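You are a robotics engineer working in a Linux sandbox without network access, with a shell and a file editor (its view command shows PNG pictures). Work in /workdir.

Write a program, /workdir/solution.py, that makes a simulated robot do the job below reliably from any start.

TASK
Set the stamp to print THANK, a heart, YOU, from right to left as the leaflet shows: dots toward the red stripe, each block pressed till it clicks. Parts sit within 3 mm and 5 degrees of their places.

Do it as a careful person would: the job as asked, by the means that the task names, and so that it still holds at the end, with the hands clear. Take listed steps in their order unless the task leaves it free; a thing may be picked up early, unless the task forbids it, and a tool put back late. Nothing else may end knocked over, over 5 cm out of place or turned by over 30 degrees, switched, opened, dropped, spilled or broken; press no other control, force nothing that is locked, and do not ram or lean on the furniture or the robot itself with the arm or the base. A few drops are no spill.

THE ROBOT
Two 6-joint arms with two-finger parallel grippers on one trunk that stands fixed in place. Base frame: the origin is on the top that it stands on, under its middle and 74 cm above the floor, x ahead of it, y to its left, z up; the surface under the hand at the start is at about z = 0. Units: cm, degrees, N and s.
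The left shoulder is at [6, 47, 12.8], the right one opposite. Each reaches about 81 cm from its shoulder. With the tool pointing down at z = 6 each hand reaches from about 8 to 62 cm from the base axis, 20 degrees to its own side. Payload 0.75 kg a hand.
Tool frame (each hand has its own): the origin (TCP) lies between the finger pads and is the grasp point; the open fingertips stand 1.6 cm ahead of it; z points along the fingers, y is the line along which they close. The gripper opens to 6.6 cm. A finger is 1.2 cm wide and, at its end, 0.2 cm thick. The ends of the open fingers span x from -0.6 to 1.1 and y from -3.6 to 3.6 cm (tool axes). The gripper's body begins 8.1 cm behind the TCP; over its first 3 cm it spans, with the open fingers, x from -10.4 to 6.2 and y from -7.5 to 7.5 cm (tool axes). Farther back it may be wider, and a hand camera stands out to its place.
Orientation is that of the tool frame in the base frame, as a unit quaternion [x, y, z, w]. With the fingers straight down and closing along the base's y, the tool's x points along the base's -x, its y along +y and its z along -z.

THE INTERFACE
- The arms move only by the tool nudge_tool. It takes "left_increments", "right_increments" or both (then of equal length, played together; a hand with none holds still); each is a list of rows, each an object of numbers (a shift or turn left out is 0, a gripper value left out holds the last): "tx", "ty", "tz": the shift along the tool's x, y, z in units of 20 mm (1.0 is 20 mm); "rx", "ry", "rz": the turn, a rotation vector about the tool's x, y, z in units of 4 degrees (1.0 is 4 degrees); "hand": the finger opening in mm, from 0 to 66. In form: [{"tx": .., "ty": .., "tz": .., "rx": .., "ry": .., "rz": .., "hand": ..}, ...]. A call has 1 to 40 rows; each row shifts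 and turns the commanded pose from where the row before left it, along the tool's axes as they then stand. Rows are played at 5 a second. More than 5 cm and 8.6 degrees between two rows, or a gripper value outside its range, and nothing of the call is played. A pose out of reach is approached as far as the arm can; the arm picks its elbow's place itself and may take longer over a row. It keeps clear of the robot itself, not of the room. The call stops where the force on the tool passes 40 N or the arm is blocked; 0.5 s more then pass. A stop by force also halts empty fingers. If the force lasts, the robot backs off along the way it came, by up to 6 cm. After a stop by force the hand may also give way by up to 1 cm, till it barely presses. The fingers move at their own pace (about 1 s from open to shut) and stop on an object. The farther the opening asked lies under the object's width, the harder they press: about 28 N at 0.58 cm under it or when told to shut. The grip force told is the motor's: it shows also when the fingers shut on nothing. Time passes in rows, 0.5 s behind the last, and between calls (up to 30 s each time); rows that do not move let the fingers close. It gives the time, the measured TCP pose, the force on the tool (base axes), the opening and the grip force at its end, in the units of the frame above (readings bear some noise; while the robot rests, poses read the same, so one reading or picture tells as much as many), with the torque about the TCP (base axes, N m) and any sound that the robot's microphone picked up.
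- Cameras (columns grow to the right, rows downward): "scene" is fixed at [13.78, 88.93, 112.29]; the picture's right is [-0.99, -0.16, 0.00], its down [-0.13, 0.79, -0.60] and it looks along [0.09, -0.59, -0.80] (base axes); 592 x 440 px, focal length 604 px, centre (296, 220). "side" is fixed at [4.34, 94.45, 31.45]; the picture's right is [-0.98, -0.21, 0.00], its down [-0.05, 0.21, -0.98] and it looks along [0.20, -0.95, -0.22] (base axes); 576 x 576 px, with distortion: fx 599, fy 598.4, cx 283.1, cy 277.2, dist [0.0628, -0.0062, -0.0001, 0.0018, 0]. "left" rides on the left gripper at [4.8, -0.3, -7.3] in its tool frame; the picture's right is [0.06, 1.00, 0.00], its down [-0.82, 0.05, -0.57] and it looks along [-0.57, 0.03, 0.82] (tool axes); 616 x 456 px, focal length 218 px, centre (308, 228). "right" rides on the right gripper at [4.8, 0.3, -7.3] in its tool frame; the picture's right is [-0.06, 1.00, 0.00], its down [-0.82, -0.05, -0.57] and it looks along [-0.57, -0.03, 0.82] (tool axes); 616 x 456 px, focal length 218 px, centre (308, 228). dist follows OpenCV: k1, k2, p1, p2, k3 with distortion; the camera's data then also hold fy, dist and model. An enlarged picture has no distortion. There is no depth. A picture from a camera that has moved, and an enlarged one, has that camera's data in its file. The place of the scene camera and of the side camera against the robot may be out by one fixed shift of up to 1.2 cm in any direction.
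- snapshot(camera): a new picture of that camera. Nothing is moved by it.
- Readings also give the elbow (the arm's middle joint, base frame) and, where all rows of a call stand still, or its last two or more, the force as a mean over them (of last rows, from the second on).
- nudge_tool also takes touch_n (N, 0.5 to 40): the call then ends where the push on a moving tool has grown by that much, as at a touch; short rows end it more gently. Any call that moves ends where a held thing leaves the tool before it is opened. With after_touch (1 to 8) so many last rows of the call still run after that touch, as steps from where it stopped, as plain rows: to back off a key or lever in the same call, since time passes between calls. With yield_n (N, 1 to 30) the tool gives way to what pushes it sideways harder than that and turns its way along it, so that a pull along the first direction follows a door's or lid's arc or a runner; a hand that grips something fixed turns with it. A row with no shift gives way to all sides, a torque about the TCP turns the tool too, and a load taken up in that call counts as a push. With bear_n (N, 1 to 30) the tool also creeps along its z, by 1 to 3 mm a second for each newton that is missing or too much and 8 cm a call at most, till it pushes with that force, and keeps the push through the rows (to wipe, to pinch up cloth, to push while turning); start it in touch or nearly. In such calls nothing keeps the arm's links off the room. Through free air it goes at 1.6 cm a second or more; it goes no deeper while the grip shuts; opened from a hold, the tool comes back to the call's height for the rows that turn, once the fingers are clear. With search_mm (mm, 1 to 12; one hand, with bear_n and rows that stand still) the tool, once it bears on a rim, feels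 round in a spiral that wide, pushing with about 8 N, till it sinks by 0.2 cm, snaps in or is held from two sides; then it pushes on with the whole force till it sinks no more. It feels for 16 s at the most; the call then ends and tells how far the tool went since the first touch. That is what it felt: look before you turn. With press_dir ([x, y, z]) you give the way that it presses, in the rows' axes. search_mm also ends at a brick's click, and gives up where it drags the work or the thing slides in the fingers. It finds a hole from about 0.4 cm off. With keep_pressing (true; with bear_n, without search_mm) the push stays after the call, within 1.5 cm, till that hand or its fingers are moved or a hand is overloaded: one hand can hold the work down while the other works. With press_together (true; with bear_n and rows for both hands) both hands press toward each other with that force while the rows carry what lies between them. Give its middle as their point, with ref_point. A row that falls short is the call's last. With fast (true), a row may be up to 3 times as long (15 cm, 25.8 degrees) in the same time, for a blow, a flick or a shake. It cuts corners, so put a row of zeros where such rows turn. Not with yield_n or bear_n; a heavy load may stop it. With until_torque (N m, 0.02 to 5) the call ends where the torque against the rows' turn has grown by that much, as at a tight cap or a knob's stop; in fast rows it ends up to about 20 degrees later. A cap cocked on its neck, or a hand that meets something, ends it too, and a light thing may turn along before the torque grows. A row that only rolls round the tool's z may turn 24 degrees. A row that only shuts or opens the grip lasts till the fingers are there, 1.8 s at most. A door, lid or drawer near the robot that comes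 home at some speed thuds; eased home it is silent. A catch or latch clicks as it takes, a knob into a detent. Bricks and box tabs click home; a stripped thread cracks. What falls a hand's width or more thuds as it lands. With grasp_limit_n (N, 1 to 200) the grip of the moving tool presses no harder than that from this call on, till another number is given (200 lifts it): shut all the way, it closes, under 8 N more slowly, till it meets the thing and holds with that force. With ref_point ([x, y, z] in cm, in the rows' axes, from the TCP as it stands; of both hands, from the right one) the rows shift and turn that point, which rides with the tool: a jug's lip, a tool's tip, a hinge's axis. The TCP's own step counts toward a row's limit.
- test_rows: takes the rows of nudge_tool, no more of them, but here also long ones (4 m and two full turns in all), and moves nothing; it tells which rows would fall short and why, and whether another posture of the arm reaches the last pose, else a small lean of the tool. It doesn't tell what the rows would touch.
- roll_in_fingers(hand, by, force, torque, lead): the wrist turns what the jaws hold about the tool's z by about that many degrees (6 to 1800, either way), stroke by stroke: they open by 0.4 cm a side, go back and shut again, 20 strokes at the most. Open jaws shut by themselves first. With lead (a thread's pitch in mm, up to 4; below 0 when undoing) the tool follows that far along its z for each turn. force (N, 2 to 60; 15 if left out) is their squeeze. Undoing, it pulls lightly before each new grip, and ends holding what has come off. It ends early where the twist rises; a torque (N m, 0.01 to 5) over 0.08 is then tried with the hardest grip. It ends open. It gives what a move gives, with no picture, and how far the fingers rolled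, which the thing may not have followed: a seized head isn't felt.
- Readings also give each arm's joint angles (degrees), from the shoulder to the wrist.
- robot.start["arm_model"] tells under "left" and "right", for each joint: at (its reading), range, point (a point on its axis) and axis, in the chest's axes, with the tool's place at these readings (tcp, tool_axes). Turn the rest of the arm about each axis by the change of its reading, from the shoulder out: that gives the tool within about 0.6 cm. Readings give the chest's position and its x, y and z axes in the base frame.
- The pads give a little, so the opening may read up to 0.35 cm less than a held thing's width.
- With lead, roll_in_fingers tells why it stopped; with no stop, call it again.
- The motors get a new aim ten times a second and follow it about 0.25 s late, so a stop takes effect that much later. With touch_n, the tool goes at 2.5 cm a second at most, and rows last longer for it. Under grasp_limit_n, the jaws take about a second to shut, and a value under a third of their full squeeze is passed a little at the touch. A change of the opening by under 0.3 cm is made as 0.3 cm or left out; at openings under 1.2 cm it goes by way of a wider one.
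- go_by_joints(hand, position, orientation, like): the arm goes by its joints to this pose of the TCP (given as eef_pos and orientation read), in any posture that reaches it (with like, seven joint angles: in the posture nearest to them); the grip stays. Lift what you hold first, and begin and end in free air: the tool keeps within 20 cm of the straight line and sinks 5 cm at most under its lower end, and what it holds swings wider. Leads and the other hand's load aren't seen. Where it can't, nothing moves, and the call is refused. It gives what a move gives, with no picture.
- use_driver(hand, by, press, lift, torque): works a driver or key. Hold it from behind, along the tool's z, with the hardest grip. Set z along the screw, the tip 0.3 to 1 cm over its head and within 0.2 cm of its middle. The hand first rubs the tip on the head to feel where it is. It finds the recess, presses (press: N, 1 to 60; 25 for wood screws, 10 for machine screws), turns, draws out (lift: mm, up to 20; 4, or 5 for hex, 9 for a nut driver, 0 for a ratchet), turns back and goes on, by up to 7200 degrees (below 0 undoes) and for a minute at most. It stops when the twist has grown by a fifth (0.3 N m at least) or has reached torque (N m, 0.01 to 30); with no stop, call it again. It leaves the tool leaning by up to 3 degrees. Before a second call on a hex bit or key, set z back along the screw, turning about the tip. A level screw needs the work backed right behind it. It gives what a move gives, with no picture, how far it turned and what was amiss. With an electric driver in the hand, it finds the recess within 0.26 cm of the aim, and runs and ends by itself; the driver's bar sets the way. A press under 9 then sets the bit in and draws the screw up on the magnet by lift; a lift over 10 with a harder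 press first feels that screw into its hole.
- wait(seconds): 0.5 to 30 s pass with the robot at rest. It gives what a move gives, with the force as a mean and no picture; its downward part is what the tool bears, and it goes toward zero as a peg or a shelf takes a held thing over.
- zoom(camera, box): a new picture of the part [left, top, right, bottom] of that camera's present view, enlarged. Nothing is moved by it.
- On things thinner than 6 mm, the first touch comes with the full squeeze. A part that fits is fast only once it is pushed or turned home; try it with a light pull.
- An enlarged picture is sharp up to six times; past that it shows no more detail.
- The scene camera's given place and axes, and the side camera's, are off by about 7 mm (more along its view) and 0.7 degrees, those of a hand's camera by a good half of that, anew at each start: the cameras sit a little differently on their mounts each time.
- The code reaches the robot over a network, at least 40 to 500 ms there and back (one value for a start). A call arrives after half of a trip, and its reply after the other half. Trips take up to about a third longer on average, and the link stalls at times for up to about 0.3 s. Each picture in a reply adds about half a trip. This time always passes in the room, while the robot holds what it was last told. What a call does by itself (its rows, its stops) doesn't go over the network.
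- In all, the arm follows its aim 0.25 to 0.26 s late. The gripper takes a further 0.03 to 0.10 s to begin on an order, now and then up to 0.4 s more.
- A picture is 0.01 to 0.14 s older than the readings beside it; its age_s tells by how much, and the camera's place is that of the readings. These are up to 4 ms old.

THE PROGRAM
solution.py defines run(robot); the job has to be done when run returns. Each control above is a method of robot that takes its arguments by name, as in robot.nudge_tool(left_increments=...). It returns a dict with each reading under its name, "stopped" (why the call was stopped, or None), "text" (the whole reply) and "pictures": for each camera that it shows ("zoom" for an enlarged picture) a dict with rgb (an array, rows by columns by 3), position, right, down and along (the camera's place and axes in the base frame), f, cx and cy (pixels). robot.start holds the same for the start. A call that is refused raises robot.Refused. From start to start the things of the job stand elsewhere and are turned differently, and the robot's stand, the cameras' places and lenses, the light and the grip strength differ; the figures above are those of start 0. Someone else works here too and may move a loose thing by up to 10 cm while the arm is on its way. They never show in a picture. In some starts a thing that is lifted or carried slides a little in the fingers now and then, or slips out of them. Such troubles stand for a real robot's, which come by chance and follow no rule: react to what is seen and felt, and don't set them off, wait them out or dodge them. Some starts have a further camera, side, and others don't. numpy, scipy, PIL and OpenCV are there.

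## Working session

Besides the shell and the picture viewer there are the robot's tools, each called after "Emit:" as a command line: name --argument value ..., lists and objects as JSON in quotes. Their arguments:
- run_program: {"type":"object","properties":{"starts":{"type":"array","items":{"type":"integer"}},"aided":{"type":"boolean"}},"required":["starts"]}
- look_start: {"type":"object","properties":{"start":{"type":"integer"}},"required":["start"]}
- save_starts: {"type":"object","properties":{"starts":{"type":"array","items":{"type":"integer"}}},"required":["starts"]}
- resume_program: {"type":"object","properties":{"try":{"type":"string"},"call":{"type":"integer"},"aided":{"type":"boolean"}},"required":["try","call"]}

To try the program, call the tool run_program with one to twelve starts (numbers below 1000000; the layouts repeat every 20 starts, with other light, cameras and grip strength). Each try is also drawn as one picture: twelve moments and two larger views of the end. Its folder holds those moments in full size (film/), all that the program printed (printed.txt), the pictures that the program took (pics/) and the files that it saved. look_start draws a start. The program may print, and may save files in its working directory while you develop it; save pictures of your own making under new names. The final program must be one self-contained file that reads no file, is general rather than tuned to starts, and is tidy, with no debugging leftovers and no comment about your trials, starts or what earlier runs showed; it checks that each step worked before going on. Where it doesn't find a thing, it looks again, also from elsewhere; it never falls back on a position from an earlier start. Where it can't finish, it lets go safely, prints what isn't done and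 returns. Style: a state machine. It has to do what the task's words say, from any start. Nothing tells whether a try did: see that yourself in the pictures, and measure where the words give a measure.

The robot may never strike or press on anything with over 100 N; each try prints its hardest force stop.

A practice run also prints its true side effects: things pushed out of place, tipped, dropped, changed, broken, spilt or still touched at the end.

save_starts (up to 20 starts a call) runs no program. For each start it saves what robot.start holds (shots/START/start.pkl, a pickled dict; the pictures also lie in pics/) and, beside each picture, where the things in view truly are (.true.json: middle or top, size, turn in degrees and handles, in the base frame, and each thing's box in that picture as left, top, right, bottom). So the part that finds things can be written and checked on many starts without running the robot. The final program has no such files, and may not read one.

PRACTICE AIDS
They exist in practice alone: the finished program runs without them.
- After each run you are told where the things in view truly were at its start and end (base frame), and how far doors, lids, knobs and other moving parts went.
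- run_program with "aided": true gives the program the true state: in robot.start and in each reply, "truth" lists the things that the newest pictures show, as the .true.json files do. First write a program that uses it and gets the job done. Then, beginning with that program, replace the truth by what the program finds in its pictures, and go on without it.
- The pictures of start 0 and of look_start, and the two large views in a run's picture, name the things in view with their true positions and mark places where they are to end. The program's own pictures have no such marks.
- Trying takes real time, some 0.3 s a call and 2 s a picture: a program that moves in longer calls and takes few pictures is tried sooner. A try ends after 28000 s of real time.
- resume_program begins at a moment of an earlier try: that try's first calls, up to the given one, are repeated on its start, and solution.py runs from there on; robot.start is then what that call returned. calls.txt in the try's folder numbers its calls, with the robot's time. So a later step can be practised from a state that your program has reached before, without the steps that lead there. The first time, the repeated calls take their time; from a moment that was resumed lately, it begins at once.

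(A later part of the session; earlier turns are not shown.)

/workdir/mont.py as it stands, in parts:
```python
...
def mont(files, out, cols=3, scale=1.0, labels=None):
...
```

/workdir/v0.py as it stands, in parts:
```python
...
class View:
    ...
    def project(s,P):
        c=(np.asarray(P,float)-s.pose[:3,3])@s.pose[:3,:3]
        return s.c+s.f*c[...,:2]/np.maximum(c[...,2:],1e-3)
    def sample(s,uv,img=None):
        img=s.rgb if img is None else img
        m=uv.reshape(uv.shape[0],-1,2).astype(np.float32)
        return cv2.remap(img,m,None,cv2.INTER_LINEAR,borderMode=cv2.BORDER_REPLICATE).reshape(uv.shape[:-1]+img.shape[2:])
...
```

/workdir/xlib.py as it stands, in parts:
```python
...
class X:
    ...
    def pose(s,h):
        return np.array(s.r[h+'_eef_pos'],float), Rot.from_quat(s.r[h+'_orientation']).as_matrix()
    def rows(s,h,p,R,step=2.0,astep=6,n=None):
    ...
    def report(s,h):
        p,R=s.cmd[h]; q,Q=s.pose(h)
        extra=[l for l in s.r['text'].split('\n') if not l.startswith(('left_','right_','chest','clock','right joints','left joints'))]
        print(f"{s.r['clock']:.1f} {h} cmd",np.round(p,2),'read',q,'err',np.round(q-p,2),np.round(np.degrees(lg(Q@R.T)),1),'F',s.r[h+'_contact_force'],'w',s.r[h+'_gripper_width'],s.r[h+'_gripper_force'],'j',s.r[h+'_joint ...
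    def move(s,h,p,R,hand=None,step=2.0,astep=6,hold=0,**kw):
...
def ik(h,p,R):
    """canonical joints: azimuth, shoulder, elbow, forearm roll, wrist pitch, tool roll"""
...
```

View /workdir/v/a.jpg

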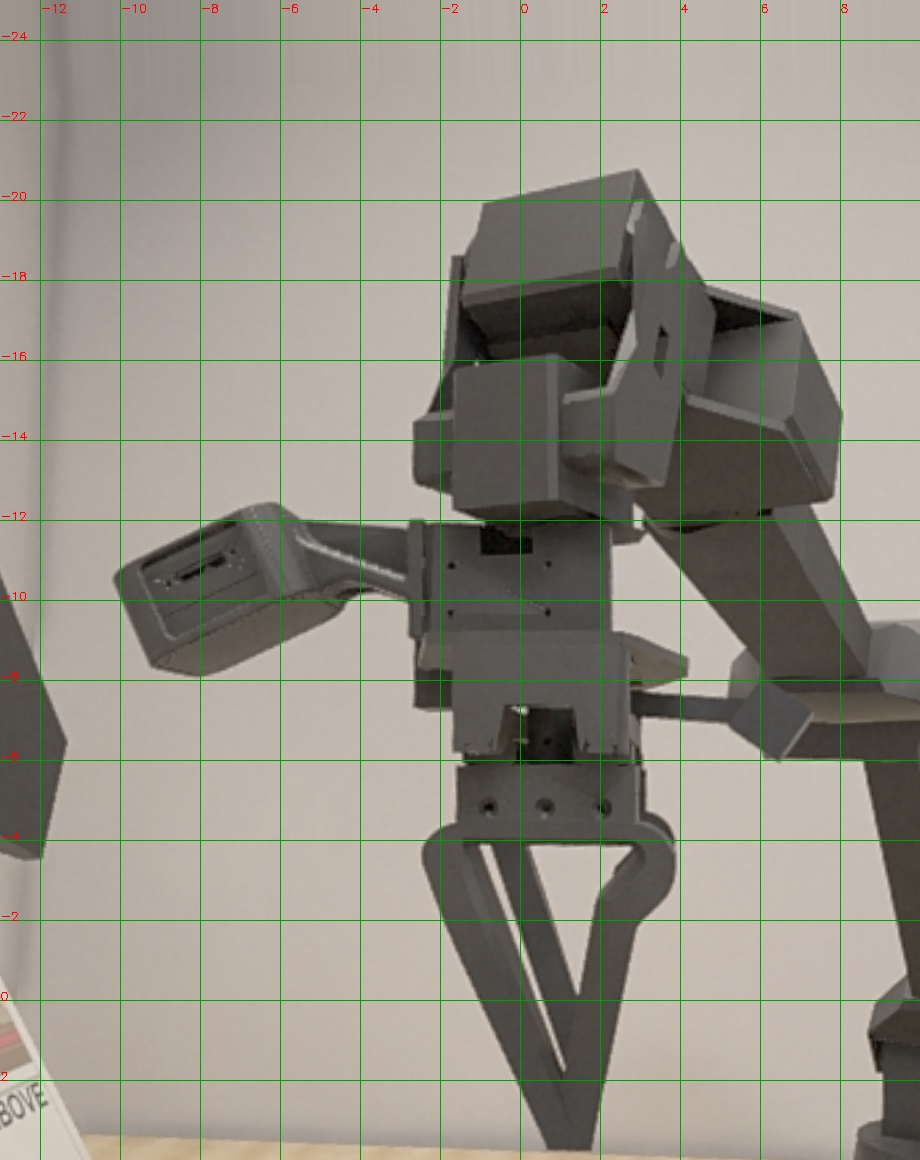

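```bash
cd /workdir
cat > /tmp/i.py <<'E'
import sys; sys.path.insert(0,'/workdir')
from xlib import *; import cv2
np.set_printoptions(precision=2,suppress=True,linewidth=170)
img=np.full((6*200,6*300,3),255,np.uint8); a=0
for st in (9,3,13):
  D=pickle.load(open(f'runs/004_start{st}/log.pkl','rb'))
  for h in('left','right'):
    es=[e for e in D['log'] if e['tag']=='holder' and e['cam']==h]
    qc=np.array([ik(h,*e['cmd'][h]) for e in es]); qr=np.array([ik(h,e['read'][h+'_eef_pos'],Rot.from_quat(e['read'][h+'_orientation']).as_matrix()) if ik(h,e['read'][h+'_eef_pos'],Rot.from_quat(e['read'][h+'_orientation']).as_matrix()) is not None else qc[i] for i,e in enumerate(es)])
    jr=np.array([np.array(e['read'][h+'_joint angles'])[[0,1,3,4,5,6]] for e in es]); sg=np.sign((jr*qr).sum(0))
    print(st,h,sg,'ik-read',(qr-sg*jr).mean(0),(qr-sg*jr).std(0))
    dq=np.diff(qc,axis=0); er=(qr-qc)[1:]
    for j in range(6):
        x0=j*300;y0=a*200; cv2.rectangle(img,(x0,y0),(x0+299,y0+199),(0,0,0),1); cv2.line(img,(x0,y0+100),(x0+299,y0+100),(200,200,200))
        xx=qc[1:,j]; u=(xx-xx.min())/(np.ptp(xx)+1e-9)*280+10
        for k in range(len(u)): cv2.circle(img,(int(x0+u[k]),int(y0+100-er[k,j]*45)),3 if abs(dq[k,j])>4 else 1,(0,0,255) if dq[k,j]>0 else (255,0,0),-1)
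        cv2.putText(img,f'{st}{h[0]} j{j} {xx.min():.0f} {xx.max():.0f}',(x0+2,y0+12),0,.4,(0,0,0))
    a+=1
cv2.imwrite('v/a.png',img)
E
python3 /tmp/i.py
```

```text
9 left [-1.  1.  1. -1.  1. -1.] ik-read [ 0.02 -0.06  0.11 -0.04 -0.1  -0.03] [0.1  0.2  0.22 0.21 0.17 0.08]
9 right [1. 1. 1. 1. 1. 1.] ik-read [-0.   -0.01  0.03  0.02 -0.03  0.03] [0.04 0.04 0.06 0.07 0.08 0.06]
3 left [-1.  1.  1. -1.  1. -1.] ik-read [ 0.   -0.02  0.03 -0.01 -0.05 -0.05] [0.03 0.07 0.09 0.06 0.1  0.07]
3 right [1. 1. 1. 1. 1. 1.] ik-read [ 0.   -0.01  0.01 -0.01  0.    0.05] [0.04 0.06 0.09 0.05 0.08 0.07]
13 left [-1.  1.  1. -1.  1. -1.] ik-read [ 0.01 -0.01 -0.   -0.02 -0.01 -0.03] [0.04 0.05 0.08 0.08 0.08 0.09]
13 right [1. 1. 1. 1. 1. 1.] ik-read [ 0.   -0.07  0.14  0.01 -0.1   0.02] [0.05 0.24 0.46 0.11 0.33 0.09]
```

View /workdir/v/a.png

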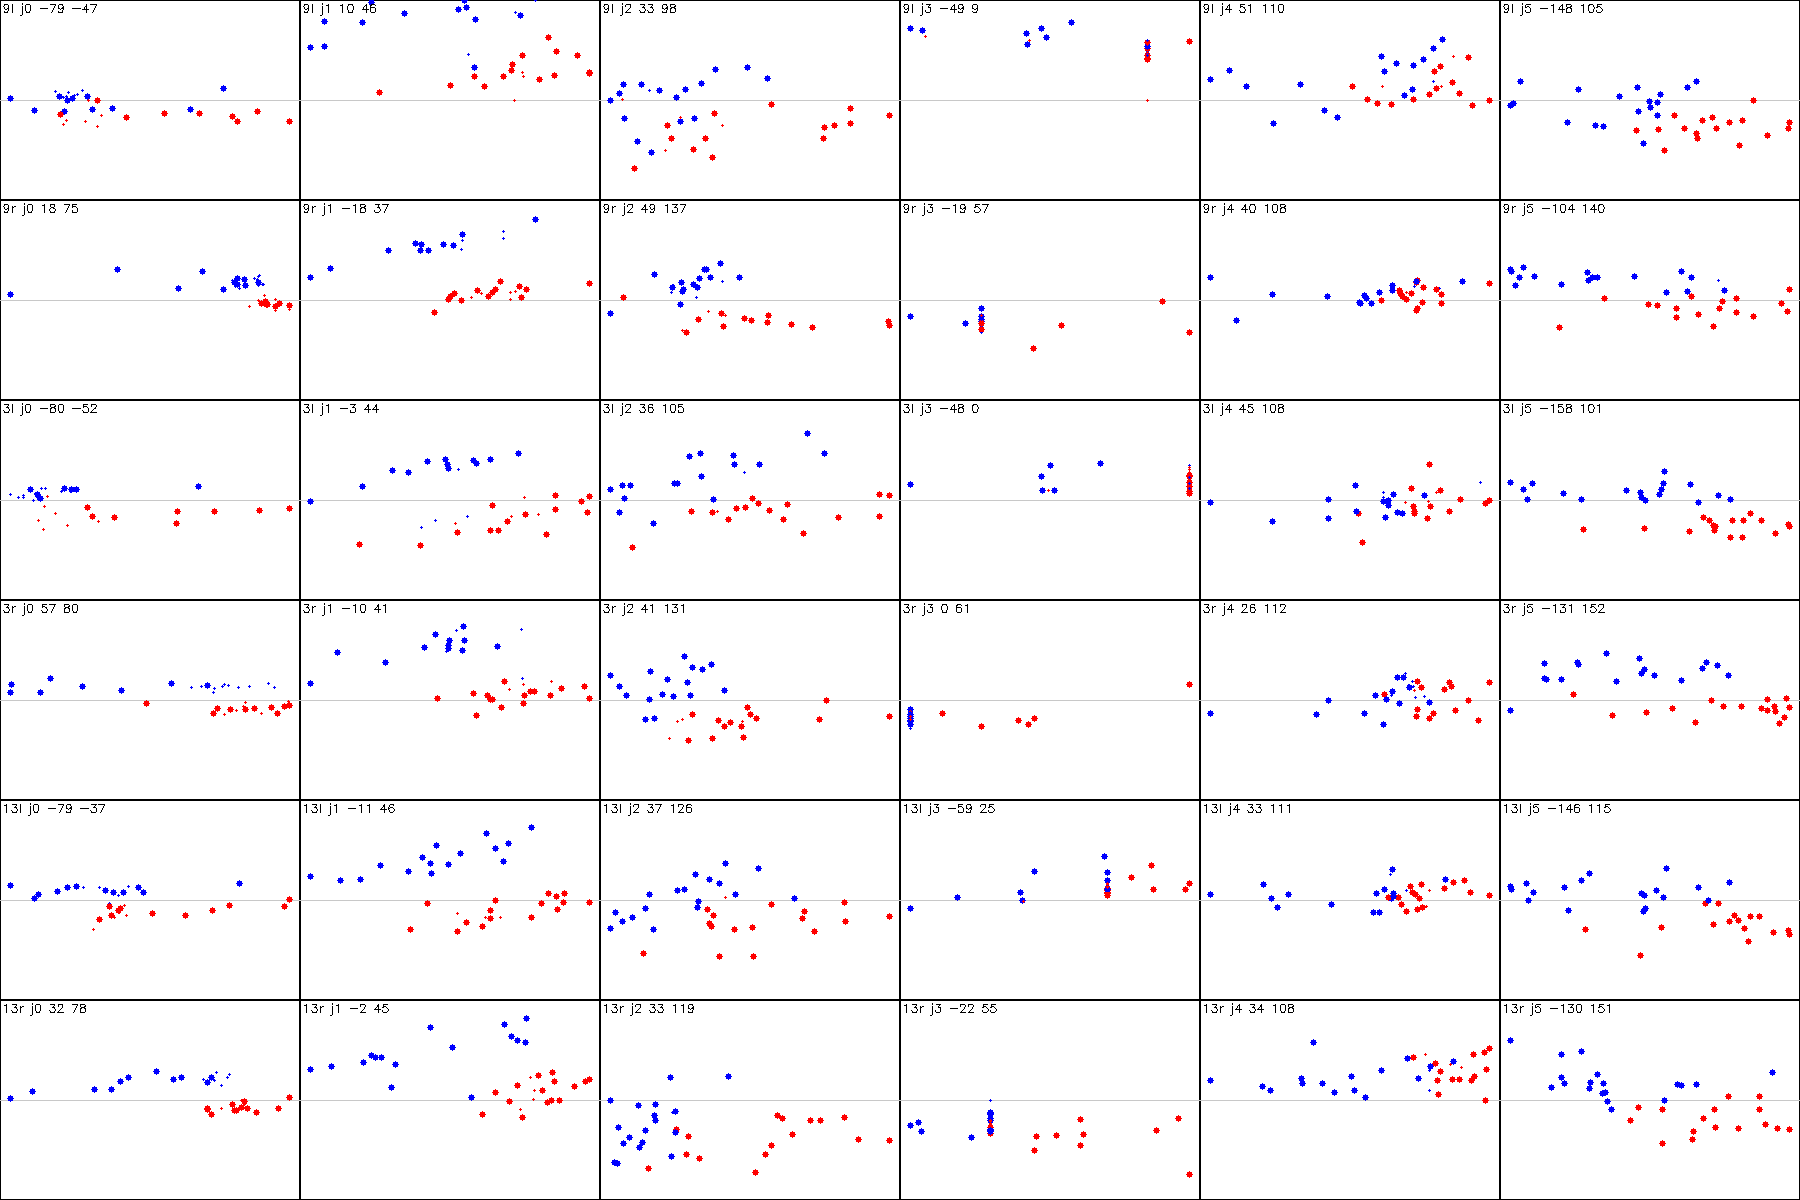

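```bash
cd /workdir; cat > /tmp/j.py <<'E'
import sys; sys.path.insert(0,'/workdir')
from v0 import *; import pickle, mont
ims=[]
for st in (7,10):
    S=pickle.load(open(f'shots/{st}/start.pkl','rb')); v=View(S['pictures']['scene'])
    k=7; gy,gx=np.meshgrid(np.arange(62,-62,-1/k),np.arange(70,-15,-1/k))
    im=v.sample(v.project(np.stack([gx,gy,0*gx+.5],-1)))[:,:,::-1]; im=(255*(im/255)**.6).astype(np.uint8).copy()
    P=lambda x,y:(int((62-y)*k),int((70-x)*k))
    for c,r in(((0,0),5),((6,47),10),((6,-47),10),((6,47),5),((6,-47),5)): cv2.circle(im,P(*c),r*k,(0,255,0))
    for t in __import__('json').load(open(f'shots/{st}/pics/000_scene.true.json'))['things']: cv2.drawMarker(im,P(*t['centre'][:2]),(0,0,255),0,8)
    ims.append(im)
mont.mont(ims,'v/a.jpg',2,1)
E
python3 /tmp/j.py
```

```text
(no output)
```

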